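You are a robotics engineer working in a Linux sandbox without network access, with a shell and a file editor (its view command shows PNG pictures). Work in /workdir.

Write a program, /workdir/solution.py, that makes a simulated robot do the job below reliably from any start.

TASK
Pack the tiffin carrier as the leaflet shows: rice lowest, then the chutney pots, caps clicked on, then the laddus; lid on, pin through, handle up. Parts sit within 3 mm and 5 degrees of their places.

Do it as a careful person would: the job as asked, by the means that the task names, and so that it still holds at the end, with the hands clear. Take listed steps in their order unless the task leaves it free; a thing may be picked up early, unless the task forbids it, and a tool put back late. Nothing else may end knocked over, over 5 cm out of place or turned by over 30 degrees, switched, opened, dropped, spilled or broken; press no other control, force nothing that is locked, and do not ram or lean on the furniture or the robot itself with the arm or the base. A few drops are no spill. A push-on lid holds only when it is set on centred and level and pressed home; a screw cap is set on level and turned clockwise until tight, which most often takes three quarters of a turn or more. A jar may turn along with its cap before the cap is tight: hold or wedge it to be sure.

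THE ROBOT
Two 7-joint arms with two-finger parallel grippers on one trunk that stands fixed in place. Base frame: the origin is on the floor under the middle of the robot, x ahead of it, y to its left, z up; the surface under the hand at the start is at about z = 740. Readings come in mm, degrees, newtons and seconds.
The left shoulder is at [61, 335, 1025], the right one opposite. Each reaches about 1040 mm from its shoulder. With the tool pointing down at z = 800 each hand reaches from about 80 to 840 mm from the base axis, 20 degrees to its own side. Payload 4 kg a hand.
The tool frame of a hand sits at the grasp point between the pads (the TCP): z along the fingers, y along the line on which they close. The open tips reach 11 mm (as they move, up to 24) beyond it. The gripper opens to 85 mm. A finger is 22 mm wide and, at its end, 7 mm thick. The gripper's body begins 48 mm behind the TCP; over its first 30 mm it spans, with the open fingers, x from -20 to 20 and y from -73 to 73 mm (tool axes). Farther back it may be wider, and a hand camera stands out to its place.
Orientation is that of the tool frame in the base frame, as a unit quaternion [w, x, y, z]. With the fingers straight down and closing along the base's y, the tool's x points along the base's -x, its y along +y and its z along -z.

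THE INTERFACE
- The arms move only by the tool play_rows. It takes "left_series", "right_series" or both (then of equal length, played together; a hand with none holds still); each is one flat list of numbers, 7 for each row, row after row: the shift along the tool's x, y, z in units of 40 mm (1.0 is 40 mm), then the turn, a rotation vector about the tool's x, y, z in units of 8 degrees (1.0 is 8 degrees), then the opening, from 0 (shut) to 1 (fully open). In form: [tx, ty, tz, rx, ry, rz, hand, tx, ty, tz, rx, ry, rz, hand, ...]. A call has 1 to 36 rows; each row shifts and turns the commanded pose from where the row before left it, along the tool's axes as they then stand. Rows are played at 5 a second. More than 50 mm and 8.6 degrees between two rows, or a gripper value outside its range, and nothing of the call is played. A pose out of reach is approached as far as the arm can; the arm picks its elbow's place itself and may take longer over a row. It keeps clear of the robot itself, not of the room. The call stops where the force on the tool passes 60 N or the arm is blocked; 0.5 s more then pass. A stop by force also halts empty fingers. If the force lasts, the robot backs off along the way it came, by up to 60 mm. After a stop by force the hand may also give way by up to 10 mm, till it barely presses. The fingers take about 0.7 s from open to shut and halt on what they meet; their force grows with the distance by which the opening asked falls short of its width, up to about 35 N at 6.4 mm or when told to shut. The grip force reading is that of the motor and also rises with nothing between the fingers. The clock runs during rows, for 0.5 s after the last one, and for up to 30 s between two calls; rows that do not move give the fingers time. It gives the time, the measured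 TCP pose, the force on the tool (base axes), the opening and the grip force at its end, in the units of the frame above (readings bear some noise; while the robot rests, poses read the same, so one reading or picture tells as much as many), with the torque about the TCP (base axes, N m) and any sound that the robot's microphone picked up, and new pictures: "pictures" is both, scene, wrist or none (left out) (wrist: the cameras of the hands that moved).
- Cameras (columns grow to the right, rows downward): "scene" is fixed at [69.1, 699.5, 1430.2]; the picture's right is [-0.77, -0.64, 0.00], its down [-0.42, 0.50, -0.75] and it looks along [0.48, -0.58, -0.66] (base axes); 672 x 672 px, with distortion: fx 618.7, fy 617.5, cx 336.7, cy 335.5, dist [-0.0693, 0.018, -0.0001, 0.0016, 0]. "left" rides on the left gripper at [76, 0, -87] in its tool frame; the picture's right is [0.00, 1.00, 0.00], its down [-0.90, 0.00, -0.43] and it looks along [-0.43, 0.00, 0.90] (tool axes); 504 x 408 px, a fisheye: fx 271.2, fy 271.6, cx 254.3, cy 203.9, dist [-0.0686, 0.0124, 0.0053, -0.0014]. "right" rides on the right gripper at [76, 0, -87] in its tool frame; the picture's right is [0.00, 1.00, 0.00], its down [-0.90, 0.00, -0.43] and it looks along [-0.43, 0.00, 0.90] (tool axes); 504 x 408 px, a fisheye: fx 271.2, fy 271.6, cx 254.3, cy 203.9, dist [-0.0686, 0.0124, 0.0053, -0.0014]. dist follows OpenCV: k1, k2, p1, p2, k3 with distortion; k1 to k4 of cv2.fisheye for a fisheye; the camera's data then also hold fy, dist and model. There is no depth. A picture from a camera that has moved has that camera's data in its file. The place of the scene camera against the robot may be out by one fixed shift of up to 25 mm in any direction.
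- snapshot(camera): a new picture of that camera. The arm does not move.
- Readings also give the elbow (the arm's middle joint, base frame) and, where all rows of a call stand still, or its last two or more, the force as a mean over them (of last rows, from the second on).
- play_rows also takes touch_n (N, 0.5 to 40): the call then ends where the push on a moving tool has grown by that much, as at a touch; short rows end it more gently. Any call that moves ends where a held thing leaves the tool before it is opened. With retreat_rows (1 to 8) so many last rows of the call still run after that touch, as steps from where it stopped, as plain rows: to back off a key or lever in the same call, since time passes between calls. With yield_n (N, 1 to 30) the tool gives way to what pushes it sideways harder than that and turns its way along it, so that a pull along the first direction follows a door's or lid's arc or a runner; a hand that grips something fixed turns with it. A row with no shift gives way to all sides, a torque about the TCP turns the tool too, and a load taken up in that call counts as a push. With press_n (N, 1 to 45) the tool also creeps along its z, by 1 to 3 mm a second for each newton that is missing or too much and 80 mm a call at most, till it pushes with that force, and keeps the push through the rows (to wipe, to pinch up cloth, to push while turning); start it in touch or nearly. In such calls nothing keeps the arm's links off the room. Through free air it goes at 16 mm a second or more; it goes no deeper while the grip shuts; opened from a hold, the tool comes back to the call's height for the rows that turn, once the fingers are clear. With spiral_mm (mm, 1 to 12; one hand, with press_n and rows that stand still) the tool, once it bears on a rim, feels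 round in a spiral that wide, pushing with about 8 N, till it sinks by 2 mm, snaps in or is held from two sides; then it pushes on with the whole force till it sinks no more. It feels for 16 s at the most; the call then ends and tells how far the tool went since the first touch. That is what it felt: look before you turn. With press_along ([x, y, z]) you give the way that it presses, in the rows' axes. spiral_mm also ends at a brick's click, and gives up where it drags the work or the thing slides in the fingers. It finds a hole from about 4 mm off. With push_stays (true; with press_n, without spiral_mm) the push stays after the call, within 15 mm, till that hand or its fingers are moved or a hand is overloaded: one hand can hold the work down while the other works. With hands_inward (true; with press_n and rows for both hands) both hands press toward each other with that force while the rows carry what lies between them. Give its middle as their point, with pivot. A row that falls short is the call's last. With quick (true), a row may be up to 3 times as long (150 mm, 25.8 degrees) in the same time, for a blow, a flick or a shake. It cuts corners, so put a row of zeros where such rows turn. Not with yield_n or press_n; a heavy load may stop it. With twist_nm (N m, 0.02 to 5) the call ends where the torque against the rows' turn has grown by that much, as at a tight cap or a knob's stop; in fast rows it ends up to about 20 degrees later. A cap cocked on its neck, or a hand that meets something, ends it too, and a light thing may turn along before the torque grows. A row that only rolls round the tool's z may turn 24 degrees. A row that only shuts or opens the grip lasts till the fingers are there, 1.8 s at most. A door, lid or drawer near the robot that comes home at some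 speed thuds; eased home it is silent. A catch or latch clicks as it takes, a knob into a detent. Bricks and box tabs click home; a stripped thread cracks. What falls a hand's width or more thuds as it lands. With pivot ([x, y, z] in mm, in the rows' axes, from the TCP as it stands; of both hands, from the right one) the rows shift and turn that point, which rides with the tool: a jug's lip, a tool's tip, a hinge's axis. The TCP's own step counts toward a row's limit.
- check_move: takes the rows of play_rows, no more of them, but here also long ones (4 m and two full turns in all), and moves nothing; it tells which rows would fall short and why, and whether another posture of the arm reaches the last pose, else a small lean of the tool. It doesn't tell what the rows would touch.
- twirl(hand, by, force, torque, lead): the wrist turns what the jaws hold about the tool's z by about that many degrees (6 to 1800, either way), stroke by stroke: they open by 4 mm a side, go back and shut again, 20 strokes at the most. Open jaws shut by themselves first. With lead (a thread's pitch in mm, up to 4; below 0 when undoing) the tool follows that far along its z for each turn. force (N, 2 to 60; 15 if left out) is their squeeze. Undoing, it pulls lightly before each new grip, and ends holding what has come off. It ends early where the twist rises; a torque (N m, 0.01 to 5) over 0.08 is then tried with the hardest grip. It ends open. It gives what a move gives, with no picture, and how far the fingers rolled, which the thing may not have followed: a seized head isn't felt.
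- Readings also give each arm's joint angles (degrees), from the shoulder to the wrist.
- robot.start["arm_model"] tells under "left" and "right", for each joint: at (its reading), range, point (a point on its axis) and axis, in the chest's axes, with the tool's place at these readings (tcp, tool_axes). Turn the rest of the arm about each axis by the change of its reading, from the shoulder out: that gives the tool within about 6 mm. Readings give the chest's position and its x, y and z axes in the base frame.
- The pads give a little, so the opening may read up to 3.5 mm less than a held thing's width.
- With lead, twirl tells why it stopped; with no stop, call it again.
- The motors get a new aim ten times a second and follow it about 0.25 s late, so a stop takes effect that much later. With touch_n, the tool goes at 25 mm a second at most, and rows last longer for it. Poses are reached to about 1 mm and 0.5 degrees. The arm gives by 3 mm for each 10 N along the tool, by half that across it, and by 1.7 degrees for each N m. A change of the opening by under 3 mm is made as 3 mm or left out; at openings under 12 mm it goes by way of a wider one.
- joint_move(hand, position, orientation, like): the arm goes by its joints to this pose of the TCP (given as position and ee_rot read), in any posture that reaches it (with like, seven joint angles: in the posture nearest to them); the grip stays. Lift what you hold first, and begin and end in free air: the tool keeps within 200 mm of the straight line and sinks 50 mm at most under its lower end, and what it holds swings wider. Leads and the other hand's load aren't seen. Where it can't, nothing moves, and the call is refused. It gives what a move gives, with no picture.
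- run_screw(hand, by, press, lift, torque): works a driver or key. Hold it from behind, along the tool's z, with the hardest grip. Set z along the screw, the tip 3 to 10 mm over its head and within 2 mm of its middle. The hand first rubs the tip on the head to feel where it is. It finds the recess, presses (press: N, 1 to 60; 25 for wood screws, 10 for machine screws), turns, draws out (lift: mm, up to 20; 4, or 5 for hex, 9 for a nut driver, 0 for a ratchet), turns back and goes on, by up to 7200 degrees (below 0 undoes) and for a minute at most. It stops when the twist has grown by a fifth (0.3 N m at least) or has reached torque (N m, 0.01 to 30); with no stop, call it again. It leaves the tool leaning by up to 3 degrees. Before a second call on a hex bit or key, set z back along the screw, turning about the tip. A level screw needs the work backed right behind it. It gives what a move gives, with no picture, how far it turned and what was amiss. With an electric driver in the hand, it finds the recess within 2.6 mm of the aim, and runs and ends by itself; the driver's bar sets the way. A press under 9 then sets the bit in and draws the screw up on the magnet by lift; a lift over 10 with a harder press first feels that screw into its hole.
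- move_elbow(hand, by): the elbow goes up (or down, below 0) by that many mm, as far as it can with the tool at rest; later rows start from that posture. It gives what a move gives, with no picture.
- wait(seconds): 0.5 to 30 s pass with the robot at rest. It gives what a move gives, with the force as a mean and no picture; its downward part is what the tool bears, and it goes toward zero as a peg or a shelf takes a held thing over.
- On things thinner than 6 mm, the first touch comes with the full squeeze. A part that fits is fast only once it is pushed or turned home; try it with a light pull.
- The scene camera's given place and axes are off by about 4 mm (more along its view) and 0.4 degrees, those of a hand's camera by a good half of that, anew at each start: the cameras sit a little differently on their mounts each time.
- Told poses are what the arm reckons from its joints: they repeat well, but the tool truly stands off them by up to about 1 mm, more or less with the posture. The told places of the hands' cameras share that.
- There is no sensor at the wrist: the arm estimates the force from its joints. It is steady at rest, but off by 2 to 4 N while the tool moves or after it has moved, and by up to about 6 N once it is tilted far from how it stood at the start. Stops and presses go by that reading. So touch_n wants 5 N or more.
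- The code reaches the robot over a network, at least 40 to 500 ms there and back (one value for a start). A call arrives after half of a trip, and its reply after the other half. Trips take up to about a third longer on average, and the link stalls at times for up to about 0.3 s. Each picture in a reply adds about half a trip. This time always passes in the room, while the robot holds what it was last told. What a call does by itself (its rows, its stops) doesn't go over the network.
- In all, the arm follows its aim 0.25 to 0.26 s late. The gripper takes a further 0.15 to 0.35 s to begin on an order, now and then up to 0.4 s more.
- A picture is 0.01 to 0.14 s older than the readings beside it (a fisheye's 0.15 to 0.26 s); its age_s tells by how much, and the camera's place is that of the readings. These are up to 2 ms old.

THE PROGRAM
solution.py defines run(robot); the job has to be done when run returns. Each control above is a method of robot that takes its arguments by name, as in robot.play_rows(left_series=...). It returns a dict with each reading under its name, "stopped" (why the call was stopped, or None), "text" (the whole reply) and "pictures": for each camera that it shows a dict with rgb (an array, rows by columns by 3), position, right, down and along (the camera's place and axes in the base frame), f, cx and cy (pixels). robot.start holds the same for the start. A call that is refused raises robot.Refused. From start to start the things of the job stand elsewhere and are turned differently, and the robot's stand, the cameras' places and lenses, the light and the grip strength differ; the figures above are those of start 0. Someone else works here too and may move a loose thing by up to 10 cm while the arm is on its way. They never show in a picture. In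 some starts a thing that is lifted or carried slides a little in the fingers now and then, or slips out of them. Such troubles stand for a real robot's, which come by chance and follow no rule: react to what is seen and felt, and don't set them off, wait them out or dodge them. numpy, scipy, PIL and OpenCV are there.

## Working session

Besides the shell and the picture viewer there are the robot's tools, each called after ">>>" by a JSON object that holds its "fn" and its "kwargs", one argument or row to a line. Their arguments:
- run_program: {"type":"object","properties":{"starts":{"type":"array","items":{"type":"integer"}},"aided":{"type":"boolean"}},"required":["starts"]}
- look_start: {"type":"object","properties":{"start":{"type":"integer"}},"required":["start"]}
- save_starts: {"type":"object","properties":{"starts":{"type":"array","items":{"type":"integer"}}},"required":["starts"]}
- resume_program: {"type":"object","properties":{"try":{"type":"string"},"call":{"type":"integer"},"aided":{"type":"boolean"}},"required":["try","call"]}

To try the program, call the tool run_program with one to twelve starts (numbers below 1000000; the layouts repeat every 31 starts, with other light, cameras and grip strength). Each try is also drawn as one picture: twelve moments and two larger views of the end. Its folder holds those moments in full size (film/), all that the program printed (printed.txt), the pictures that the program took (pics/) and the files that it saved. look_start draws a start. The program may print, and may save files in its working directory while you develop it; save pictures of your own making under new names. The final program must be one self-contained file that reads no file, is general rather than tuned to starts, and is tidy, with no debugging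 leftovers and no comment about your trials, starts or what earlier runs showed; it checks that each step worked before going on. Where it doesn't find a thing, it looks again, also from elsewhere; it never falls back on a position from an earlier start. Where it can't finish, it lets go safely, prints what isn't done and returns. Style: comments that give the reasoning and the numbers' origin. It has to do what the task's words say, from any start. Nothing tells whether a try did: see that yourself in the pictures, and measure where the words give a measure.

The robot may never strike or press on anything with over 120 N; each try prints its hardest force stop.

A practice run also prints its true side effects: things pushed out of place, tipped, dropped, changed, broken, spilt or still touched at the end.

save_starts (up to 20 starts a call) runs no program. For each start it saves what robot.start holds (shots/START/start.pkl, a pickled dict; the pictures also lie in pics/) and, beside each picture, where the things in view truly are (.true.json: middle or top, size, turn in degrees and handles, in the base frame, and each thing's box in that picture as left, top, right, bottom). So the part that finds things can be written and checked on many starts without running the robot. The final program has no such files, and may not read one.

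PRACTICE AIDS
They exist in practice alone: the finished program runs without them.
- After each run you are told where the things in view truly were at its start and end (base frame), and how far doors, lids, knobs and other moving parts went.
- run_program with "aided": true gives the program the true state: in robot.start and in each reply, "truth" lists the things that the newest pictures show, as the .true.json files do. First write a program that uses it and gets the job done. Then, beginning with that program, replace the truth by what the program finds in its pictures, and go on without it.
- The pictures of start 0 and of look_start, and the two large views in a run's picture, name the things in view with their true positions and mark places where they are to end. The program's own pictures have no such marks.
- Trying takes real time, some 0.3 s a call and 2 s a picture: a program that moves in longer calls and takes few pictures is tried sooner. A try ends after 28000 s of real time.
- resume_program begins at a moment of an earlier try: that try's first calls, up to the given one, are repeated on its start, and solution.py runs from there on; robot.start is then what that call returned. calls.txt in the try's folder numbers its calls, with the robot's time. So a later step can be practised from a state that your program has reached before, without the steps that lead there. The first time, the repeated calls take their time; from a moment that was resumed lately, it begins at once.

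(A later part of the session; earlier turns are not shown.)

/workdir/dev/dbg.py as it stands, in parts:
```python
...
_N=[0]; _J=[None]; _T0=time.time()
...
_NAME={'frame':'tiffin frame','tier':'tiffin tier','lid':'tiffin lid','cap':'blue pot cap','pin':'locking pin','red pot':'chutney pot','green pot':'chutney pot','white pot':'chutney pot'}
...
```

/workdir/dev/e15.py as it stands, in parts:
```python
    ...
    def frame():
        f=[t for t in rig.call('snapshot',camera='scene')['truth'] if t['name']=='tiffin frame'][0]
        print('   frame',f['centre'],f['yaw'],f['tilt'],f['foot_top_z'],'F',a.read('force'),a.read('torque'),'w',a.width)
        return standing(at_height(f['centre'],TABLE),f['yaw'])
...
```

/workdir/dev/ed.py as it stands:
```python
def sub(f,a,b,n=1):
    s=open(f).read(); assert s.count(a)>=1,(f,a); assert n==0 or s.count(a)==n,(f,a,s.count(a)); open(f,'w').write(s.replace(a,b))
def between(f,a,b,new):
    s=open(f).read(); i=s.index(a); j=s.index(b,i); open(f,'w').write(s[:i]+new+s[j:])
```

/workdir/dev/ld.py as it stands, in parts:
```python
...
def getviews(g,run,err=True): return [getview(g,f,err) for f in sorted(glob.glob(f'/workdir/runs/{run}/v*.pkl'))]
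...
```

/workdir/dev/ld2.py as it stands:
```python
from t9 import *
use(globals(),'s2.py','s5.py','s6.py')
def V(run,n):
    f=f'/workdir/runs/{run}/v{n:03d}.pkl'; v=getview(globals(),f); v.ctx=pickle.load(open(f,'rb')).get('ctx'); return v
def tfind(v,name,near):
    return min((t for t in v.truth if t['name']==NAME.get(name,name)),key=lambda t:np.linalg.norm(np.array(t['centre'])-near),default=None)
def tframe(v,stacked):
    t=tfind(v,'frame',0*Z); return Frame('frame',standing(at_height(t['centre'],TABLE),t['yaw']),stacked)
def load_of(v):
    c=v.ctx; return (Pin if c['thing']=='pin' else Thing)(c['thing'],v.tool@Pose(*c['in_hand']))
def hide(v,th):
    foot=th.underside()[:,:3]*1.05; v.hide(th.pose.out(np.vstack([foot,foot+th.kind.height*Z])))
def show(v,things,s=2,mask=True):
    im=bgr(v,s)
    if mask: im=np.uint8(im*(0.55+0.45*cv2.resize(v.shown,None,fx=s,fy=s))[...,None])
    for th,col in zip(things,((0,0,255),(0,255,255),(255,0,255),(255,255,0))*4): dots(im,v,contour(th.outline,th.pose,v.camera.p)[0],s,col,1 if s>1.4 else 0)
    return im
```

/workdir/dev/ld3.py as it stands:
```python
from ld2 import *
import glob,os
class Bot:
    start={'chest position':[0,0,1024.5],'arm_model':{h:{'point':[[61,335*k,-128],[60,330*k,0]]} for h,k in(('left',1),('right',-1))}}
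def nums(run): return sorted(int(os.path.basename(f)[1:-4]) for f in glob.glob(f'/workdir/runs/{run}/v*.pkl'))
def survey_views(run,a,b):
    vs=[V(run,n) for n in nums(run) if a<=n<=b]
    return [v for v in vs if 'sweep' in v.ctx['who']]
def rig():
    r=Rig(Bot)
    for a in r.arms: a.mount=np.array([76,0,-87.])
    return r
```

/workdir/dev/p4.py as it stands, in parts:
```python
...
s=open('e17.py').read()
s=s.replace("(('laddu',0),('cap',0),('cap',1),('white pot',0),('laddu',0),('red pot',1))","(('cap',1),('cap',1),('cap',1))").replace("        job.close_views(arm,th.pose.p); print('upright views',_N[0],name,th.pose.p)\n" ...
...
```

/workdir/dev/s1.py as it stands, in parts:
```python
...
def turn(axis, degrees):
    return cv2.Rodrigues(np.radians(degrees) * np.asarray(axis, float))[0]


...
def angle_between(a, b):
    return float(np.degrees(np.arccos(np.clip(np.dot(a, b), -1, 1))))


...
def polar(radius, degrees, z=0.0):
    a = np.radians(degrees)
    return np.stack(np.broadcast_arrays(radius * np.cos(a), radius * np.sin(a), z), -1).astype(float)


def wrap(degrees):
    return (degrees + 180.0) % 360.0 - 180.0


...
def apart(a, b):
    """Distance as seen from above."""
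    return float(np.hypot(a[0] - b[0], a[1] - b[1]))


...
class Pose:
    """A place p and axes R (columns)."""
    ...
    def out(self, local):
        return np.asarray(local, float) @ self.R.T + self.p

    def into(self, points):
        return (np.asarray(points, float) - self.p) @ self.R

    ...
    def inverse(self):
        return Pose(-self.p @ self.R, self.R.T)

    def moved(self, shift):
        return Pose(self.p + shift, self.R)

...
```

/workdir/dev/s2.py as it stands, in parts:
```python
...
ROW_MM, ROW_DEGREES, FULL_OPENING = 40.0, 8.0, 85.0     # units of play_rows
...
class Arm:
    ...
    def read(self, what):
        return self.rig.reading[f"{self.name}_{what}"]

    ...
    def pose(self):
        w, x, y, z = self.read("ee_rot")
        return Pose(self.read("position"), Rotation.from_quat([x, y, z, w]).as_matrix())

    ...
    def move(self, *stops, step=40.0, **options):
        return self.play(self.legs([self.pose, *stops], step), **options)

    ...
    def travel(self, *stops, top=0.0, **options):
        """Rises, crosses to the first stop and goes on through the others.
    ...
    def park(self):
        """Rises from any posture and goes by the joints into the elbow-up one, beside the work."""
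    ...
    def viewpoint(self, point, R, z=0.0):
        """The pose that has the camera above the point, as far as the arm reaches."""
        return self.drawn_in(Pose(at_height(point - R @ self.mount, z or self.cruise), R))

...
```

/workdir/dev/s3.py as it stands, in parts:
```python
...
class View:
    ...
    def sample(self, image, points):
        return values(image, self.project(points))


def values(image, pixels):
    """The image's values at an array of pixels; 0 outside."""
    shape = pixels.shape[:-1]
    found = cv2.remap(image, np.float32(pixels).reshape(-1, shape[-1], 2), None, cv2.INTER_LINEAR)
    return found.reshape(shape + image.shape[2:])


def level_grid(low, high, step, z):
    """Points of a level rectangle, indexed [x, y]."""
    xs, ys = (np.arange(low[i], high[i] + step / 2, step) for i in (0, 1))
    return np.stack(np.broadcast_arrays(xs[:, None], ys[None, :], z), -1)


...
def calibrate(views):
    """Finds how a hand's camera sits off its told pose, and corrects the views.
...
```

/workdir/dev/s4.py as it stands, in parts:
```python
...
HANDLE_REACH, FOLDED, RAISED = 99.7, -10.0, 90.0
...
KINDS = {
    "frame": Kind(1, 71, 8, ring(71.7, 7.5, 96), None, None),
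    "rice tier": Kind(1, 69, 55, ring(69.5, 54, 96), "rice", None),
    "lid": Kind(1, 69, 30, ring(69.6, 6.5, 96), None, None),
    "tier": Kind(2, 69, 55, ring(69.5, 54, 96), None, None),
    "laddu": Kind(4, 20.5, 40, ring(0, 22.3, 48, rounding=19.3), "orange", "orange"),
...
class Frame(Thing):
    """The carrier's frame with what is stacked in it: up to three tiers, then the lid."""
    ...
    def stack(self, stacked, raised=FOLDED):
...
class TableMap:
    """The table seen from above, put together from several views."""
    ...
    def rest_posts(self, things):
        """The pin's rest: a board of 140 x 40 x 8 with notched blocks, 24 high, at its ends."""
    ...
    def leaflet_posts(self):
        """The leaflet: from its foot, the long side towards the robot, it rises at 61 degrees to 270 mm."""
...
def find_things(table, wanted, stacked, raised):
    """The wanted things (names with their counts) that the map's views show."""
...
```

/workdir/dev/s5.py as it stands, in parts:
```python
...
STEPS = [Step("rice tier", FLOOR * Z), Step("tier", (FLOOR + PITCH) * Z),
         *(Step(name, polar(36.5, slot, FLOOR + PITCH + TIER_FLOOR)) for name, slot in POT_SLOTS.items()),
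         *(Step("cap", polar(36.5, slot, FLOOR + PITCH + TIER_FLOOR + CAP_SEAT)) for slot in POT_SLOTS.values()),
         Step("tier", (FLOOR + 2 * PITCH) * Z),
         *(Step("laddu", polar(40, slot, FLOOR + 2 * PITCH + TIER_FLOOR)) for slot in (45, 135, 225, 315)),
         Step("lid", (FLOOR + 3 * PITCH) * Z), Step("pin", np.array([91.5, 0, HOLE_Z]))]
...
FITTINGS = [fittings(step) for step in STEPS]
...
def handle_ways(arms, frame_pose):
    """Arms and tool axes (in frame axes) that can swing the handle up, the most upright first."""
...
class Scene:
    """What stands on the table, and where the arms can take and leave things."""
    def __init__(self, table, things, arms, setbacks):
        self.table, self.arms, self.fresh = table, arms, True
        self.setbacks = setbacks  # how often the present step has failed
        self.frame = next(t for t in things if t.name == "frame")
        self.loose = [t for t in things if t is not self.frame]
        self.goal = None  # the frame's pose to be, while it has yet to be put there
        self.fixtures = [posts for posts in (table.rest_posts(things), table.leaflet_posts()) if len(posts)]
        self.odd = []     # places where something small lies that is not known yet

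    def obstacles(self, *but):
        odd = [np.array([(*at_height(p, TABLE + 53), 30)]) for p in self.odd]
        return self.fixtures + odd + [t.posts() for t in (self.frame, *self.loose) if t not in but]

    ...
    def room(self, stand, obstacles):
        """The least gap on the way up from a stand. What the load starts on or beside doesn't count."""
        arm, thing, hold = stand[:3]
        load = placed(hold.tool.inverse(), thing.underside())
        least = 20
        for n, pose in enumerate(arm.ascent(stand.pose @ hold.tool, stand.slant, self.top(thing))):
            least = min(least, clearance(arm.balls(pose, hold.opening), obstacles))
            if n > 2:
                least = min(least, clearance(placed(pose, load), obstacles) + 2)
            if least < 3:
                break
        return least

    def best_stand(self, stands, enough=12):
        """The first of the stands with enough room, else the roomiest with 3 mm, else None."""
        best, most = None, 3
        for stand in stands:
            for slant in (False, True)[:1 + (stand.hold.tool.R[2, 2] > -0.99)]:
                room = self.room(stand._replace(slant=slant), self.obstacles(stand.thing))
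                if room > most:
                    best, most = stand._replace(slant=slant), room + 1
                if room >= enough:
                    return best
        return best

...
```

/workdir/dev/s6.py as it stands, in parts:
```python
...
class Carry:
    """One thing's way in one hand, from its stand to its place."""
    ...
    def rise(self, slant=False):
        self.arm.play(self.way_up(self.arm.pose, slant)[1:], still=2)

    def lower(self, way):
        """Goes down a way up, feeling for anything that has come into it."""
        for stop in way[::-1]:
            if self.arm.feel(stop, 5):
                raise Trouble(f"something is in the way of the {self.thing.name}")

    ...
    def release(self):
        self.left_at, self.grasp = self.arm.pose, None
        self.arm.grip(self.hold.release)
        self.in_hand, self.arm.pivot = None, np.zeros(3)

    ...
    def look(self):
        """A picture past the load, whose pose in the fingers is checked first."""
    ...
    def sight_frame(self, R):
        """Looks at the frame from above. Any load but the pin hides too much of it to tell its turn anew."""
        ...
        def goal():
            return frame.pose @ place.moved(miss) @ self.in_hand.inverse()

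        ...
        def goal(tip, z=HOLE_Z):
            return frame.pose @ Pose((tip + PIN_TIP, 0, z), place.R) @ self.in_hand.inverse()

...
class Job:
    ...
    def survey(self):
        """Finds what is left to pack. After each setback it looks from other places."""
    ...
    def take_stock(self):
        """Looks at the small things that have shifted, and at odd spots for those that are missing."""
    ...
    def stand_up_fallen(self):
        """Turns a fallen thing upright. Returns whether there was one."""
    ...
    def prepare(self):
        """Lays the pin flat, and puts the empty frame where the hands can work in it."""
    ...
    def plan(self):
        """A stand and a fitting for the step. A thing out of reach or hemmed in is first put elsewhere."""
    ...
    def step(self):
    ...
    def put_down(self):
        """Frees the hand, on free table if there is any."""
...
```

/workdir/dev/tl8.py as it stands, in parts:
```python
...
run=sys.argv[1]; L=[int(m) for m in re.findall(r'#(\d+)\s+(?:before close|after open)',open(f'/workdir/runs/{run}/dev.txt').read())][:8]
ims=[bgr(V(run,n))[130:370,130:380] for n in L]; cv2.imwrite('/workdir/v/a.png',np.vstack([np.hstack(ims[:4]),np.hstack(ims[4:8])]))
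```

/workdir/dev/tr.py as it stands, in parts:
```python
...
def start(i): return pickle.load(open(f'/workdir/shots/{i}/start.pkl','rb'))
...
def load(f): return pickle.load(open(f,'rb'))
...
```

```bash
cd /workdir/dev; rm -rf cache; cat > sim.py <<'EOF'
from ld3 import *
import sys
def load_scene(run):
    f=f'/workdir/dev/cache/{run}.pkl'
    if not os.path.exists(f):
        if run<'023': vs=[v for v in getviews(globals(),run,False) if v.tool.p[2]>950]
        else: vs=[v for v in (V(run,n) for n in nums(run) if n<48) if v.tool.p[2]>1030 and v.width>80][:16]
        ok=[]
        for h in('left','right'):
            w=[v for v in vs if v.hand==h]
            if w and calibrate(w) is not None: ok+=w
        m=TableMap(ok); th=find_things(m,{k:v.count for k,v in KINDS.items()},0,FOLDED); m.rp=m.rest_posts(th); m.lp=m.leaflet_posts(); hands={v.hand for v in ok}; m.views=[]; m.levels={}
        pickle.dump((m,th,hands),open(f,'wb'))
    m,th,hands=pickle.load(open(f,'rb')); m.rest_posts=lambda t:m.rp; m.leaflet_posts=lambda:m.lp
    return m,th,hands
class FakeCarry:
    def __init__(s,job,st): s.job,s.st=job,st; st.thing.pose=st.pose
    def d(s,st):
        R=(st.pose@st.hold.tool).R
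        return f"{st.arm.name[0]}{angle_between(R[:,2],-Z):.0f}{'s' if st.slant else ''}r{s.job.scene.room(st,s.job.scene.obstacles(st.thing)):.0f}"
    def leave(s,to,upright=False):
        print(f"[{s.st.thing.name} {s.d(s.st)} {s.st.pose.p[:2].round()}>{to.pose.p[:2].round()}"+(f" by {wrap(to.pose.yaw-s.st.pose.yaw):.0f}" if s.st.thing.shape=='frame' else '')+']',end=' '); s.st.thing.pose=to.pose
class Sim(Job):
    def use(s,a): return a
    def take(s,st): return FakeCarry(s,st)
    def overview(s,*a): pass
def simulate(m,th,hands,tag):
    j=Sim(Bot); j.arms=[a for a in j.arms if a.name in hands]; j.scene=sc=Scene(m,th,j.arms,0); t0=time.time()
    for a in j.arms: a.mount=np.array([76,0,-87.]); a.travel=lambda *a,**k:None; a.look=lambda:None
    for t in th:
        if t.shape=='pin': t.locate=lambda v:True
    print(tag,len(th),end=': ')
    try:
        j.prepare(); print(f'{time.time()-t0:.0f}s',end=' ')
        while j.done<15:
            st,f=j.plan(); r=sc.room(st,sc.obstacles(st.thing))
            if r<6: print(st.thing.name[:3],f'r{r:.0f}',end=' ')
            sc.loose.remove(st.thing); sc.frame.stack(sc.frame.stacked+(st.thing.kind.radius>50)); j.done+=1
        print('H',[a.name[0] for a,R in handle_ways(j.arms,j.scene.frame.pose)][:1],end='')
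    except Trouble as e: print('TROUBLE',e,end='')
    print(f' {time.time()-t0:.0f}s',flush=True)
    return j
ALL='022_start0 025_start1 020_start2 025_start3 031_start4 025_start5 025_start6 025_start7 027_start8 031_start9 031_start10 020_start11 031_start13 031_start15 020_start17 031_start18 020_start22 027_start25 027_start26 027_start30'.split()
if __name__=='__main__':
    os.makedirs('/workdir/dev/cache',exist_ok=True)
    for run in (ALL[int(sys.argv[1])::2] if sys.argv[1] in '01' else sys.argv[1:]): simulate(*load_scene(run),run)
EOF
export OMP_NUM_THREADS=1; (python3 sim.py 0 > /tmp/s0.txt 2>&1 &  python3 sim.py 1 > /tmp/s1.txt 2>&1; wait); cat /tmp/s0.txt /tmp/s1.txt | sed 's/\. / /g; s/\.\]/]/g' | cut -c1-260
```

```text
022_start0 16: 0s [pin r15r16 [ 743 -229]>[ 546 -205]] H ['l'] 1s
020_start2 16: [pin r40r10 [803  -3]>[ 504 -583]] [frame r0r20 [600 -43]>[600 -43] by 10] 2s [cap r25r20 [845 -44]>[ 567 -331]] [laddu r35sr9 [ 722 -108]>[ 567 -289]] H ['r'] 4s
031_start4 16: [frame l0r20 [469  33]>[465  35] by 30] 0s [pin r0r20 [ 725 -164]>[ 546 -205]] H ['r'] 1s
025_start6 16: [frame l0r20 [677  53]>[615 -10] by -50] 0s [pin r15r20 [ 786 -143]>[ 546 -226]] H ['r'] 1s
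027_start8 16: [frame l0r20 [584  91]>[570  50] by 10] 3s cap r6 H ['l'] 4s
031_start10 16: [pin r0r20 [ 493 -734]>[ 357 -751]] [frame r0r20 [ 488 -414]>[ 510 -430] by -110] 2s [red pot r15r11 [ 291 -418]>[ 126 -835]] cap r4 H ['r'] 3s
031_start13 16: [pin r40r20 [ 815 -168]>[ 525 -520]] [frame l0r20 [568 -50]>[555 -40] by 10] 2s H ['r'] 3s
020_start17 16: [frame l0r20 [482  84]>[465  95] by -40] 0s [pin l15r20 [752 -23]>[ 525 -142]] H ['l'] 1s
020_start22 16: [pin r0r20 [ 701 -456]>[ 588 -352]] [frame l0r20 [561 -73]>[570 -55] by 100] 4s lad r4 H ['r'] 5s
027_start26 16: [frame r0r20 [556 -83]>[556 -83] by 150] 0s [pin l40r20 [814 -89]>[ 546 -394]] H ['r'] 2s
025_start1 16: [frame l0r20 [572 -39]>[600 -10] by 10] 0s [pin r15r15 [ 815 -255]>[ 567 -289]] H ['r'] 1s
025_start3 16: [frame r0r20 [648 -22]>[615 -25] by 120] 1s H ['r'] 2s
025_start5 16: [frame l0r20 [558 -32]>[540 -25] by 20] 6s lad r4 [pin r0r20 [ 735 -395]>[ 567 -289]] H ['r'] 8s
025_start7 16: [frame l0r20 [543  18]>[570 -10] by 10] 1s [pin r0r20 [ 482 -380]>[ 546 -247]] H ['r'] 2s
031_start9 16: [frame l0r20 [596  57]>[600   5] by -160] 1s [red pot l35r9 [759  60]>[ 567 -394]] H ['r'] 3s
020_start11 16: [frame l0r20 [585  74]>[570  50] by 160] 1s H ['l'] 2s
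031_start15 16: [pin r15r14 [ 670 -225]>[ 588 -415]] 1s H ['r'] 2s
031_start18 16: [pin r0r20 [ 643 -261]>[ 546 -457]] [frame r0r20 [609 -35]>[609 -35] by -90] 3s lad r5 H ['r'] 5s
027_start25 16: [pin r0r7 [ 308 -770]>[  84 -835]] [frame r0r20 [ 492 -506]>[ 495 -505] by 50] 2s H ['r'] 3s
027_start30 16: [frame l0r20 [569  51]>[600   5] by 10] 1s [pin r25r20 [ 874 -104]>[ 546 -205]] H ['r'] 2s
```

```bash
cd /workdir/dev; cat > p8.py <<'EOF'
from ed import *
sub('s5.py','''        self.setbacks = setbacks  # how often the present step has failed
''','''        self.setbacks = setbacks  # how often the present step has failed
        self.least_room = 3 if setbacks < 4 else 0.5  # the obstacles' shapes have some margin of their own
''')
sub('s5.py','''            if least < 3:
                break''','''            if least < self.least_room:
                break''')
sub('s5.py','''else the roomiest with 3 mm, else None."""
        best, most = None, 3
''','''else the roomiest that will do, else None."""
        best, most = None, self.least_room
''')
EOF
python3 p8.py; python3 - <<'EOF'
import json,glob
for s in (12,14,16,19,20,21):
    f=glob.glob(f'/workdir/shots/{s}/pics/*scene.true.json')[0]; T=json.load(open(f)); T=T if isinstance(T,list) else T.get('things') or list(T.values())[0]
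    print(s,[(t['centre'],t['yaw']) for t in T if t['name']=='tiffin frame'])
EOF
```

```text
12 [([637.0, 45.0, 843.0], -102.0)]
14 [([605.0, 113.0, 843.0], -95.0)]
16 [([519.0, 59.0, 843.0], -70.0)]
19 [([536.0, 0.0, 843.0], 0.0)]
20 [([564.0, 107.0, 843.0], -92.0)]
21 [([659.0, 60.0, 843.0], 93.0)]
```

```bash
cd /workdir/dev; cat > e19.py <<'EOF'

def _frame_views(job,arm):
    fr=job.scene.frame; out=[job.overview(arm)]; R=out[0].tool.R
    for a in (90,210,330):
        arm.travel(arm.viewpoint(fr.pose.out(polar(55,a)),R),opening=FULL_OPENING); out.append(arm.look())
    return out

def run(robot):
    job=Job(robot); rng=np.random.default_rng(int(abs(robot.start['right_position'][0])*10))
    for arm in job.arms: arm.park()
    job.survey(); sc=job.scene; fr=sc.frame
    F={0:(637,45),1:(605,113),2:(519,59),3:(536,0),4:(564,107),5:(659,60)}
    var=min(F,key=lambda k:apart(F[k],fr.pose.p)); print('variant',var)
    job.prepare()
    def drop(h):
        stand,fitting=job.plan(); c=job.take(stand); place=fitting.place
        c.sight_frame(place.R@c.in_hand.R.T); goal=fr.pose@place@c.in_hand.inverse()
        if h is not None:
            c.arm.move(goal.moved(fitting.entry),step=30,still=2); c.lower([goal.moved(min(h,fitting.entry[2])*Z)])
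        c.release(); c.rise(); sc.loose.remove(stand.thing); job.done+=1
        fr.stack(fr.stacked+(stand.thing.kind.radius>50))
        try: vs=_frame_views(job,c.arm)
        except Trouble as e: print('T',e); vs=[c.arm.look()]
        T={}
        for v in vs:
            for t in v.truth or []:
                if t['name']==_NAME.get(stand.thing.name,stand.thing.name) and apart(t['centre'],fr.pose.p)<130: T[tuple(np.round(np.array(t['centre'])/4))]=f"{fr.pose.into(t['centre']).round()}t{t.get('tilt')}"
        print(_N[0],stand.thing.name,h,*T.values())
    def steps(n):
        while job.done<n:
            try: job.step()
            except Trouble as e:
                print('T',e); job.put_down(); job.survey(); job.take_stock()
                while job.stand_up_fallen(): job.survey(); job.take_stock()
                job.setbacks+=1
                if job.setbacks>3: raise
                return 'again'
    def upto(n):
        nonlocal sc,fr
        while steps(n): pass
        sc=job.scene; fr=sc.frame
    def droop(d):
        cl=Carry.close
        def c2(self):
            cl(self)
            if self.thing.shape=='pin' and abs(self.hold.tool.p[2]-FITTINGS[14][0].hold.tool.p[2])<.01:
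                self.in_hand=self.taken=self.taken@Pose(0*X,turn(Y,-d))
        Carry.close=c2
    if var in(0,1):
        upto(2)
        for h in ((150,None,60),(None,110,150))[var]: drop(h)
        for h in (120,None): drop(h)
    elif var in(2,3):
        upto(5)
        for h in ((150,40,None),(None,80,120))[var-2]: drop(h)
    elif var==4:
        upto(2); job.done=9
        for t in [t for t in sc.loose if t.shape in('pot','cap')]: t.name='x'
        global STEPS
        for h in (100,None,50,100): drop(h)
        job.done=8; sc.frame.stack(2); job.layer={}
        drop(40); job.done=13; drop(50)
        droop(4); job.done=14; job.layer={}; job.step()
    else:
        for h in (60,120): drop(h)
        job.done=8; job.layer={}; job.step(); job.done=13; job.step(); droop(10); job.step()
EOF
bash mk2.sh s1.py s2.py s3.py s4.py s5.py s6.py dbg.py e19.py; python3 -c "import ast;ast.parse(open('/workdir/solution.py').read())"; python3 -m pyflakes /workdir/solution.py 2>&1 | head
```

```text
python3.13: No module named pyflakes
```

>>> {"fn": "run_program", "kwargs": {
  "starts": [12,14,16,19,20,21],
  "aided": true
}}

```text
start 12: the program ran to its end; ended at 651 s after 281 calls; force stops 0; side effects: none; picture: runs/032_start12/film.png
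truly, at the start (base frame, mm): tiffin frame middle [637.0, 45.0, 843.0], turned -102.0 degrees; rice tier middle [527.0, 245.0, 767.0], turned -89.0 degrees; tiffin tier middle [689.0, 247.0, 767.0], turned -86.0 degrees; tiffin tier middle [695.0, 427.0, 767.0], turned -89.0 degrees; chutney pot middle [490.0, -101.0, 755.0], turned 116.0 degrees; chutney pot middle [585.0, -124.0, 755.0], turned 82.0 degrees; chutney pot middle [833.0, -103.0, 755.0], turned 99.0 degrees; laddu middle [488.0, -23.0, 759.0], turned 166.0 degrees; laddu middle [651.0, -350.0, 759.0], turned 168.0 degrees; laddu middle [721.0, -86.0, 759.0], turned -101.0 degrees; laddu middle [741.0, -362.0, 759.0], turned 88.0 degrees; tiffin lid middle [504.0, 436.0, 755.0], turned 46.0 degrees; locking pin middle [637.0, -272.0, 746.0], turned -17.0 degrees; blue pot cap middle [487.0, -182.0, 745.0], turned 163.0 degrees; blue pot cap middle [484.0, -288.0, 745.0], turned 41.0 degrees; blue pot cap middle [494.0, -399.0, 745.0], turned -71.0 degrees
truly, at the end (base frame, mm): tiffin frame middle [585.0, 34.0, 843.0], turned -82.0 degrees; rice tier middle [584.0, 33.0, 771.0], turned -161.0 degrees; tiffin tier middle [689.0, 247.0, 767.0], turned -86.0 degrees; tiffin tier middle [585.0, 32.0, 821.0], turned -3.0 degrees; chutney pot middle [622.0, 54.0, 814.0], turned -60.0 degrees; chutney pot middle [557.0, 6.0, 821.0], turned 30.0 degrees; chutney pot middle [603.0, 6.0, 821.0], turned 79.0 degrees; laddu middle [488.0, -23.0, 759.0], turned 166.0 degrees; laddu middle [651.0, -350.0, 759.0], turned 168.0 degrees; laddu middle [721.0, -86.0, 759.0], turned -101.0 degrees; laddu middle [741.0, -362.0, 759.0], turned 88.0 degrees; tiffin lid middle [504.0, 436.0, 755.0], turned 46.0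 degrees; locking pin middle [637.0, -272.0, 746.0], turned -17.0 degrees; blue pot cap middle [487.0, -182.0, 745.0], turned 163.0 degrees; blue pot cap middle [604.0, 5.0, 841.0], turned 74.0 degrees; blue pot cap middle [618.0, 53.0, 831.0], turned 134.0 degrees
variant 0
170 green pot 150 [-15.  40.  74.]t0
191 red pot None [-14.  39.  74.]t0 [ 26. -31.  82.]t88
234 white pot 60 [-14.  39.  74.]t0 [ 25. -32.  81.]t88 [25. 17. 81.]t88
258 cap 120 [-2. 39. 98.]t13
281 cap None [ 32.  15. 101.]t4 [-14.  36.  91.]t10

start 14: the program ran to its end; ended at 640 s after 253 calls; force stops 0; side effects: none; picture: runs/032_start14/film.png
truly, at the start (base frame, mm): tiffin frame middle [605.0, 113.0, 843.0], turned -95.0 degrees; rice tier middle [537.0, 300.0, 767.0], turned -96.0 degrees; tiffin tier middle [717.0, 287.0, 767.0], turned -87.0 degrees; tiffin tier middle [714.0, 478.0, 767.0], turned -97.0 degrees; chutney pot middle [742.0, 30.0, 755.0], turned 118.0 degrees; chutney pot middle [782.0, -285.0, 755.0], turned -126.0 degrees; chutney pot middle [589.0, -252.0, 755.0], turned 51.0 degrees; laddu middle [536.0, -8.0, 759.0], turned 88.0 degrees; laddu middle [889.0, -102.0, 759.0], turned 13.0 degrees; laddu middle [586.0, -81.0, 759.0], turned -51.0 degrees; laddu middle [701.0, -280.0, 759.0], turned 161.0 degrees; tiffin lid middle [500.0, 562.0, 755.0], turned 50.0 degrees; locking pin middle [507.0, -190.0, 746.0], turned -92.0 degrees; blue pot cap middle [458.0, -68.0, 745.0], turned -60.0 degrees; blue pot cap middle [595.0, -350.0, 745.0], turned 28.0 degrees; blue pot cap middle [458.0, -249.0, 745.0], turned -158.0 degrees
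truly, at the end (base frame, mm): tiffin frame middle [527.0, 111.0, 843.0], turned -74.0 degrees; rice tier middle [527.0, 110.0, 770.0], turned 104.0 degrees; tiffin tier middle [717.0, 287.0, 767.0], turned -87.0 degrees; tiffin tier middle [527.0, 111.0, 820.0], turned -40.0 degrees; chutney pot middle [515.0, 93.0, 814.0], turned -69.0 degrees; chutney pot middle [500.0, 138.0, 824.0], turned -24.0 degrees; chutney pot middle [519.0, 69.0, 844.0], turned 1.0 degrees; laddu middle [536.0, -8.0, 759.0], turned 88.0 degrees; laddu middle [889.0, -102.0, 759.0], turned 13.0 degrees; laddu middle [586.0, -81.0, 759.0], turned -51.0 degrees; laddu middle [701.0, -280.0, 759.0], turned 161.0 degrees; tiffin lid middle [500.0, 562.0, 755.0], turned 50.0 degrees; locking pin middle [507.0, -190.0, 746.0], turned -92.0 degrees; blue pot cap middle [557.0, 71.0, 826.0], turned -135.0 degrees; blue pot cap middle [562.0, 120.0, 804.0], turned -132.0 degrees; blue pot cap middle [458.0, -249.0, 745.0], turned -158.0 degrees
variant 1
155 green pot None [ 10. -17.  74.]t0
180 red pot 110 [ 12. -15.  74.]t0 [-35. -18.  84.]t48
206 white pot 150 [ 14. -16.  74.]t0 [-33. -19.  84.]t47 [ 38. -18. 104.]t6
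232 cap 120 [-0. 37. 64.]t0
253 cap None [45. 19. 86.]t91 [-0. 37. 64.]t0

start 16: the program ran to its end; ended at 1203 s after 438 calls; force stops 0; side effects: none; picture: runs/032_start16/film.png
truly, at the start (base frame, mm): tiffin frame middle [519.0, 59.0, 843.0], turned -70.0 degrees; rice tier middle [454.0, 268.0, 767.0], turned -137.0 degrees; tiffin tier middle [645.0, 270.0, 767.0], turned -84.0 degrees; tiffin tier middle [667.0, 453.0, 767.0], turned -100.0 degrees; chutney pot middle [702.0, -223.0, 755.0], turned -49.0 degrees; chutney pot middle [657.0, 76.0, 755.0], turned -163.0 degrees; chutney pot middle [478.0, -111.0, 755.0], turned 34.0 degrees; laddu middle [500.0, -201.0, 759.0], turned -53.0 degrees; laddu middle [564.0, -374.0, 759.0], turned 15.0 degrees; laddu middle [590.0, -97.0, 759.0], turned -96.0 degrees; laddu middle [658.0, -308.0, 759.0], turned 83.0 degrees; tiffin lid middle [428.0, 546.0, 755.0], turned -168.0 degrees; locking pin middle [780.0, 13.0, 746.0], turned 55.0 degrees; blue pot cap middle [600.0, -224.0, 745.0], turned 110.0 degrees; blue pot cap middle [469.0, -286.0, 745.0], turned 34.0 degrees; blue pot cap middle [461.0, -404.0, 745.0], turned -3.0 degrees
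truly, at the end (base frame, mm): tiffin frame middle [509.0, 49.0, 843.0], turned -69.0 degrees; tiffin tier middle [645.0, 270.0, 767.0], turned -84.0 degrees; tiffin tier middle [508.0, 50.0, 820.0], turned -106.0 degrees; chutney pot middle [543.0, 63.0, 814.0], turned -111.0 degrees; chutney pot middle [481.0, 75.0, 814.0], turned 133.0 degrees; chutney pot middle [504.0, 15.0, 814.0], turned 158.0 degrees; laddu middle [500.0, -201.0, 759.0], turned -53.0 degrees; laddu middle [564.0, -374.0, 759.0], turned 15.0 degrees; laddu middle [590.0, -97.0, 759.0], turned -96.0 degrees; laddu middle [658.0, -308.0, 759.0], turned 83.0 degrees; tiffin lid middle [428.0, 546.0, 755.0], turned -168.0 degrees; locking pin middle [780.0, 13.0, 746.0], turned 55.0 degrees; blue pot cap middle [480.0, 34.0, 825.0], turned 150.0 degrees; blue pot cap middle [535.0, 51.0, 829.0], turned 141.0 degrees; blue pot cap middle [480.0, 75.0, 828.0], turned 35.0 degrees; tiffin handle middle [587.0, 78.0, 925.0], turned to -100.0 degrees (shut -100.0, open 0.0)
truly, parts that move: tiffin handle turns from -100 (shut) to 0 (open) degrees: -100 at the start, -100 to -100 on the way, -100 at the end
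variant 2
T the right arm was stopped in row 6 (right hand): the held thing left the tool
T the right arm was stopped in row 7 (right hand): the held thing left the tool
T the right arm was stopped in row 6 (right hand): the held thing left the tool
390 cap 150 [ 7. 24. 89.]t24
416 cap 40 [ 7. 24. 89.]t24 [-34. -19.  88.]t0
438 cap None [  3. -33.  85.]t101 [ 7. 24. 89.]t23 [-35. -19.  88.]t0

start 19: the program ran to its end; ended at 924 s after 376 calls; force stops 0; side effects: none; picture: runs/032_start19/film.png
truly, at the start (base frame, mm): tiffin frame middle [536.0, 0.0, 843.0], turned 0.0 degrees; rice tier middle [475.0, 174.0, 767.0], turned -80.0 degrees; tiffin tier middle [682.0, 184.0, 767.0], turned -85.0 degrees; tiffin tier middle [649.0, 376.0, 767.0], turned -100.0 degrees; chutney pot middle [436.0, -124.0, 755.0], turned 177.0 degrees; chutney pot middle [612.0, -402.0, 755.0], turned 158.0 degrees; chutney pot middle [438.0, -389.0, 755.0], turned 132.0 degrees; laddu middle [489.0, -477.0, 759.0], turned 91.0 degrees; laddu middle [720.0, -69.0, 759.0], turned -122.0 degrees; laddu middle [600.0, -140.0, 759.0], turned 160.0 degrees; laddu middle [852.0, -141.0, 759.0], turned -75.0 degrees; tiffin lid middle [463.0, 365.0, 755.0], turned -86.0 degrees; locking pin middle [540.0, -266.0, 746.0], turned 20.0 degrees; blue pot cap middle [678.0, 6.0, 745.0], turned -172.0 degrees; blue pot cap middle [467.0, -247.0, 745.0], turned -76.0 degrees; blue pot cap middle [528.0, -362.0, 745.0], turned -110.0 degrees
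truly, at the end (base frame, mm): tiffin frame middle [523.0, -12.0, 843.0], turned -70.0 degrees; rice tier middle [523.0, -13.0, 771.0], turned 176.0 degrees; tiffin tier middle [523.0, -12.0, 821.0], turned -68.0 degrees; tiffin tier middle [649.0, 376.0, 767.0], turned -100.0 degrees; chutney pot middle [558.0, -1.0, 814.0], turned -80.0 degrees; laddu middle [489.0, -477.0, 759.0], turned 91.0 degrees; laddu middle [720.0, -69.0, 759.0], turned -122.0 degrees; laddu middle [600.0, -140.0, 759.0], turned 160.0 degrees; laddu middle [852.0, -141.0, 759.0], turned -75.0 degrees; tiffin lid middle [463.0, 365.0, 755.0], turned -86.0 degrees; locking pin middle [540.0, -266.0, 746.0], turned 20.0 degrees; blue pot cap middle [517.0, -49.0, 828.0], turned -156.0 degrees; blue pot cap middle [542.0, -29.0, 825.0], turned -42.0 degrees; blue pot cap middle [495.0, 11.0, 828.0], turned 138.0 degrees; tiffin handle middle [601.0, 16.0, 925.0], turned to -100.0 degrees (shut -100.0, open 0.0); pin rest middle [656.0, -263.0, 752.0], turned -105.0 degrees
truly, parts that move: tiffin handle turns from -100 (shut) to 0 (open) degrees: -100 at the start, -100 to -100 on the way, -100 at the end
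variant 3
T the rice tier has slid in the fingers
T the rice tier is no longer where it was
323 cap None [10. 25. 90.]t23
350 cap 80 [ 9. 24. 90.]t23 [-31. -18.  88.]t0
376 cap 120 [ 34. -17.  88.]t0 [23. 13. 85.]t92 [-30. -18.  88.]t0

start 20: the program crashed; ended at 618 s after 241 calls; force stops 0; side effects: none; picture: runs/032_start20/film.png
truly, at the start (base frame, mm): tiffin frame middle [564.0, 107.0, 843.0], turned -92.0 degrees; rice tier middle [479.0, 332.0, 767.0], turned -78.0 degrees; tiffin tier middle [663.0, 281.0, 767.0], turned -97.0 degrees; tiffin tier middle [653.0, 475.0, 767.0], turned -97.0 degrees; chutney pot middle [429.0, 53.0, 755.0], turned 128.0 degrees; chutney pot middle [564.0, -78.0, 755.0], turned 81.0 degrees; chutney pot middle [864.0, -147.0, 755.0], turned 179.0 degrees; laddu middle [423.0, -84.0, 759.0], turned -131.0 degrees; laddu middle [647.0, -269.0, 759.0], turned -33.0 degrees; laddu middle [784.0, -34.0, 759.0], turned 27.0 degrees; laddu middle [559.0, -262.0, 759.0], turned 137.0 degrees; tiffin lid middle [471.0, 558.0, 755.0], turned 109.0 degrees; locking pin middle [627.0, -12.0, 746.0], turned -5.0 degrees; blue pot cap middle [621.0, -379.0, 745.0], turned 7.0 degrees; blue pot cap middle [534.0, -168.0, 745.0], turned 2.0 degrees; blue pot cap middle [488.0, -313.0, 745.0], turned -88.0 degrees
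truly, at the end (base frame, mm): tiffin frame middle [509.0, 124.0, 843.0], turned -71.0 degrees; rice tier middle [508.0, 124.0, 771.0], turned 127.0 degrees; tiffin tier middle [663.0, 281.0, 767.0], turned -97.0 degrees; tiffin tier middle [509.0, 125.0, 821.0], turned 24.0 degrees; chutney pot middle [429.0, 53.0, 755.0], turned 128.0 degrees; chutney pot middle [564.0, -78.0, 755.0], turned 81.0 degrees; chutney pot middle [864.0, -147.0, 755.0], turned 179.0 degrees; laddu middle [554.0, 131.0, 818.0], turned 16.0 degrees; laddu middle [827.0, -61.0, 759.0], turned 29.0 degrees; laddu middle [493.0, 90.0, 818.0], turned -93.0 degrees; tiffin lid middle [471.0, 558.0, 755.0], turned 109.0 degrees; locking pin middle [627.0, -12.0, 746.0], turned -5.0 degrees; blue pot cap middle [621.0, -379.0, 745.0], turned 7.0 degrees; blue pot cap middle [534.0, -168.0, 745.0], turned 2.0 degrees; blue pot cap middle [488.0, -313.0, 745.0], turned -88.0 degrees; tiffin handle middle [588.0, 150.0, 925.0], turned to -100.0 degrees (shut -100.0, open 0.0)
truly, parts that move: tiffin handle turns from -100 (shut) to 0 (open) degrees: -100 at the start, -100 to -100 on the way, -100 at the end
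variant 4
T the rice tier has slid in the fingers
212 laddu 100 [ 8. 45. 78.]t0
236 laddu None [ 9. 46. 78.]t0 [ 27. -26.  78.]t0
Traceback (most recent call last):
  File "solution.py", line 2172, in run
    for h in (100,None,50,100): drop(h)
                                ~~~~^^^
  File "solution.py", line 2128, in drop
    stand,fitting=job.plan(); c=job.take(stand); place=fitting.place
                                ~~~~~~~~^^^^^^^
  File "solution.py", line 1838, in take
    self.carry.take()
    ~~~~~~~~~~~~~~~^^
  File "solution.py", line 2075, in _t
    _w('take',self.thing.name,self.arm.name,self.source.pose.p[:2],f"lean{angle_between(R[:,2],-Z):.0f}",'slant'*self.source.slant,f"t={self.arm.rig.reading['clock']:.0f} real={time.time()-_T0:.0f}"); _tk(self)
                                                                                                                                                                                                         ~~~^^^^^^
  File "solution.py", line 1458, in take
    self.sight(4)
    ~~~~~~~~~~^^^
  File "solution.py", line 1443, in sight
    raise Trouble(f"the {thing.name} is no longer where it was")
<run_path>.Trouble: the laddu is no longer where it was

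start 21: the program crashed; ended at 544 s after 233 calls; force stops 0; side effects: none; picture: runs/032_start21/film.png
truly, at the start (base frame, mm): tiffin frame middle [659.0, 60.0, 843.0], turned 93.0 degrees; rice tier middle [521.0, 257.0, 767.0], turned -89.0 degrees; tiffin tier middle [700.0, 238.0, 767.0], turned -84.0 degrees; tiffin tier middle [704.0, 411.0, 767.0], turned -91.0 degrees; chutney pot middle [563.0, -83.0, 755.0], turned -44.0 degrees; chutney pot middle [603.0, -194.0, 755.0], turned -79.0 degrees; chutney pot middle [715.0, -361.0, 755.0], turned 85.0 degrees; laddu middle [834.0, -136.0, 759.0], turned 31.0 degrees; laddu middle [531.0, 63.0, 759.0], turned 129.0 degrees; laddu middle [501.0, -308.0, 759.0], turned 160.0 degrees; laddu middle [860.0, -249.0, 759.0], turned -15.0 degrees; tiffin lid middle [496.0, 480.0, 755.0], turned 56.0 degrees; locking pin middle [864.0, 5.0, 746.0], turned 141.0 degrees; blue pot cap middle [471.0, -77.0, 745.0], turned -81.0 degrees; blue pot cap middle [583.0, -295.0, 745.0], turned -92.0 degrees; blue pot cap middle [469.0, -186.0, 745.0], turned -162.0 degrees
truly, at the end (base frame, mm): tiffin frame middle [627.0, -41.0, 843.0], turned -87.0 degrees; rice tier middle [626.0, -41.0, 771.0], turned -165.0 degrees; tiffin tier middle [628.0, -41.0, 870.0], turned 8.0 degrees; tiffin tier middle [627.0, -41.0, 821.0], turned -11.0 degrees; chutney pot middle [568.0, -395.0, 755.0], turned -153.0 degrees; chutney pot middle [603.0, -194.0, 755.0], turned -79.0 degrees; chutney pot middle [715.0, -361.0, 755.0], turned 85.0 degrees; laddu middle [834.0, -136.0, 759.0], turned 31.0 degrees; laddu middle [531.0, 63.0, 759.0], turned 129.0 degrees; laddu middle [501.0, -308.0, 759.0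], turned 160.0 degrees; laddu middle [860.0, -249.0, 759.0], turned -15.0 degrees; tiffin lid middle [628.0, -41.0, 908.0], turned 54.0 degrees; locking pin middle [864.0, 5.0, 746.0], turned 141.0 degrees; blue pot cap middle [471.0, -77.0, 745.0], turned -81.0 degrees; blue pot cap middle [583.0, -295.0, 745.0], turned -92.0 degrees; blue pot cap middle [469.0, -186.0, 745.0], turned -162.0 degrees
variant 5
141 rice tier 60 [ 1.  0. 31.]t0
166 tier 120 [ 1. -5. 82.]t2
Traceback (most recent call last):
  File "solution.py", line 2178, in run
    job.done=8; job.layer={}; job.step(); job.done=13; job.step(); droop(10); job.step()
                                                                              ~~~~~~~~^^
  File "solution.py", line 1894, in step
    stand, fitting = self.plan()
                     ~~~~~~~~~^^
  File "solution.py", line 1891, in plan
    raise Trouble(f"the {STEPS[self.done].name} can't be brought to its place")
<run_path>.Trouble: the pin can't be brought to its place
```

```bash
cd /workdir/dev; cat > tl12.py <<'EOF'
from ld3 import *
CASES=[('032_start12',170),('032_start12',191),('032_start12',234),('032_start12',258),('032_start12',281),('032_start14',155),('032_start14',180),('032_start14',206),('032_start14',232),('032_start14',253),
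('032_start16',390),('032_start16',416),('032_start16',438),('032_start19',323),('032_start19',350),('032_start19',376),('032_start20',212),('032_start20',236),('032_start21',141),('032_start21',166)]
def case(run,n):
    ns=[k for k in nums(run) if k<=n][-4:]; vs=[V(run,k) for k in ns]; p,R,st=vs[-1].ctx['frame']
    return vs,Frame('frame',Pose(p,R),st)
def topview(v,fr,z,half=80,s=.55):
    g=level_grid((-half,-half),(half,half),s,z); im=v.sample(v.rgb[...,::-1].copy(),fr.pose.out(g)); return np.ascontiguousarray(im.transpose(1,0,2)[::-1])
if __name__=='__main__':
    ims=[]
    for run,n in CASES:
        vs,fr=case(run,n); im=np.uint8(np.clip(topview(vs[0],fr,85)*1.3,0,255)); cv2.putText(im,f'{run[9:]}:{n}',(3,14),0,.5,(0,255,255)); ims.append(im)
    cv2.imwrite('/workdir/v/a.png',np.vstack([np.hstack(ims[i:i+5]) for i in range(0,20,5)]))
EOF
python3 tl12.py
```

```text
(no output)
```

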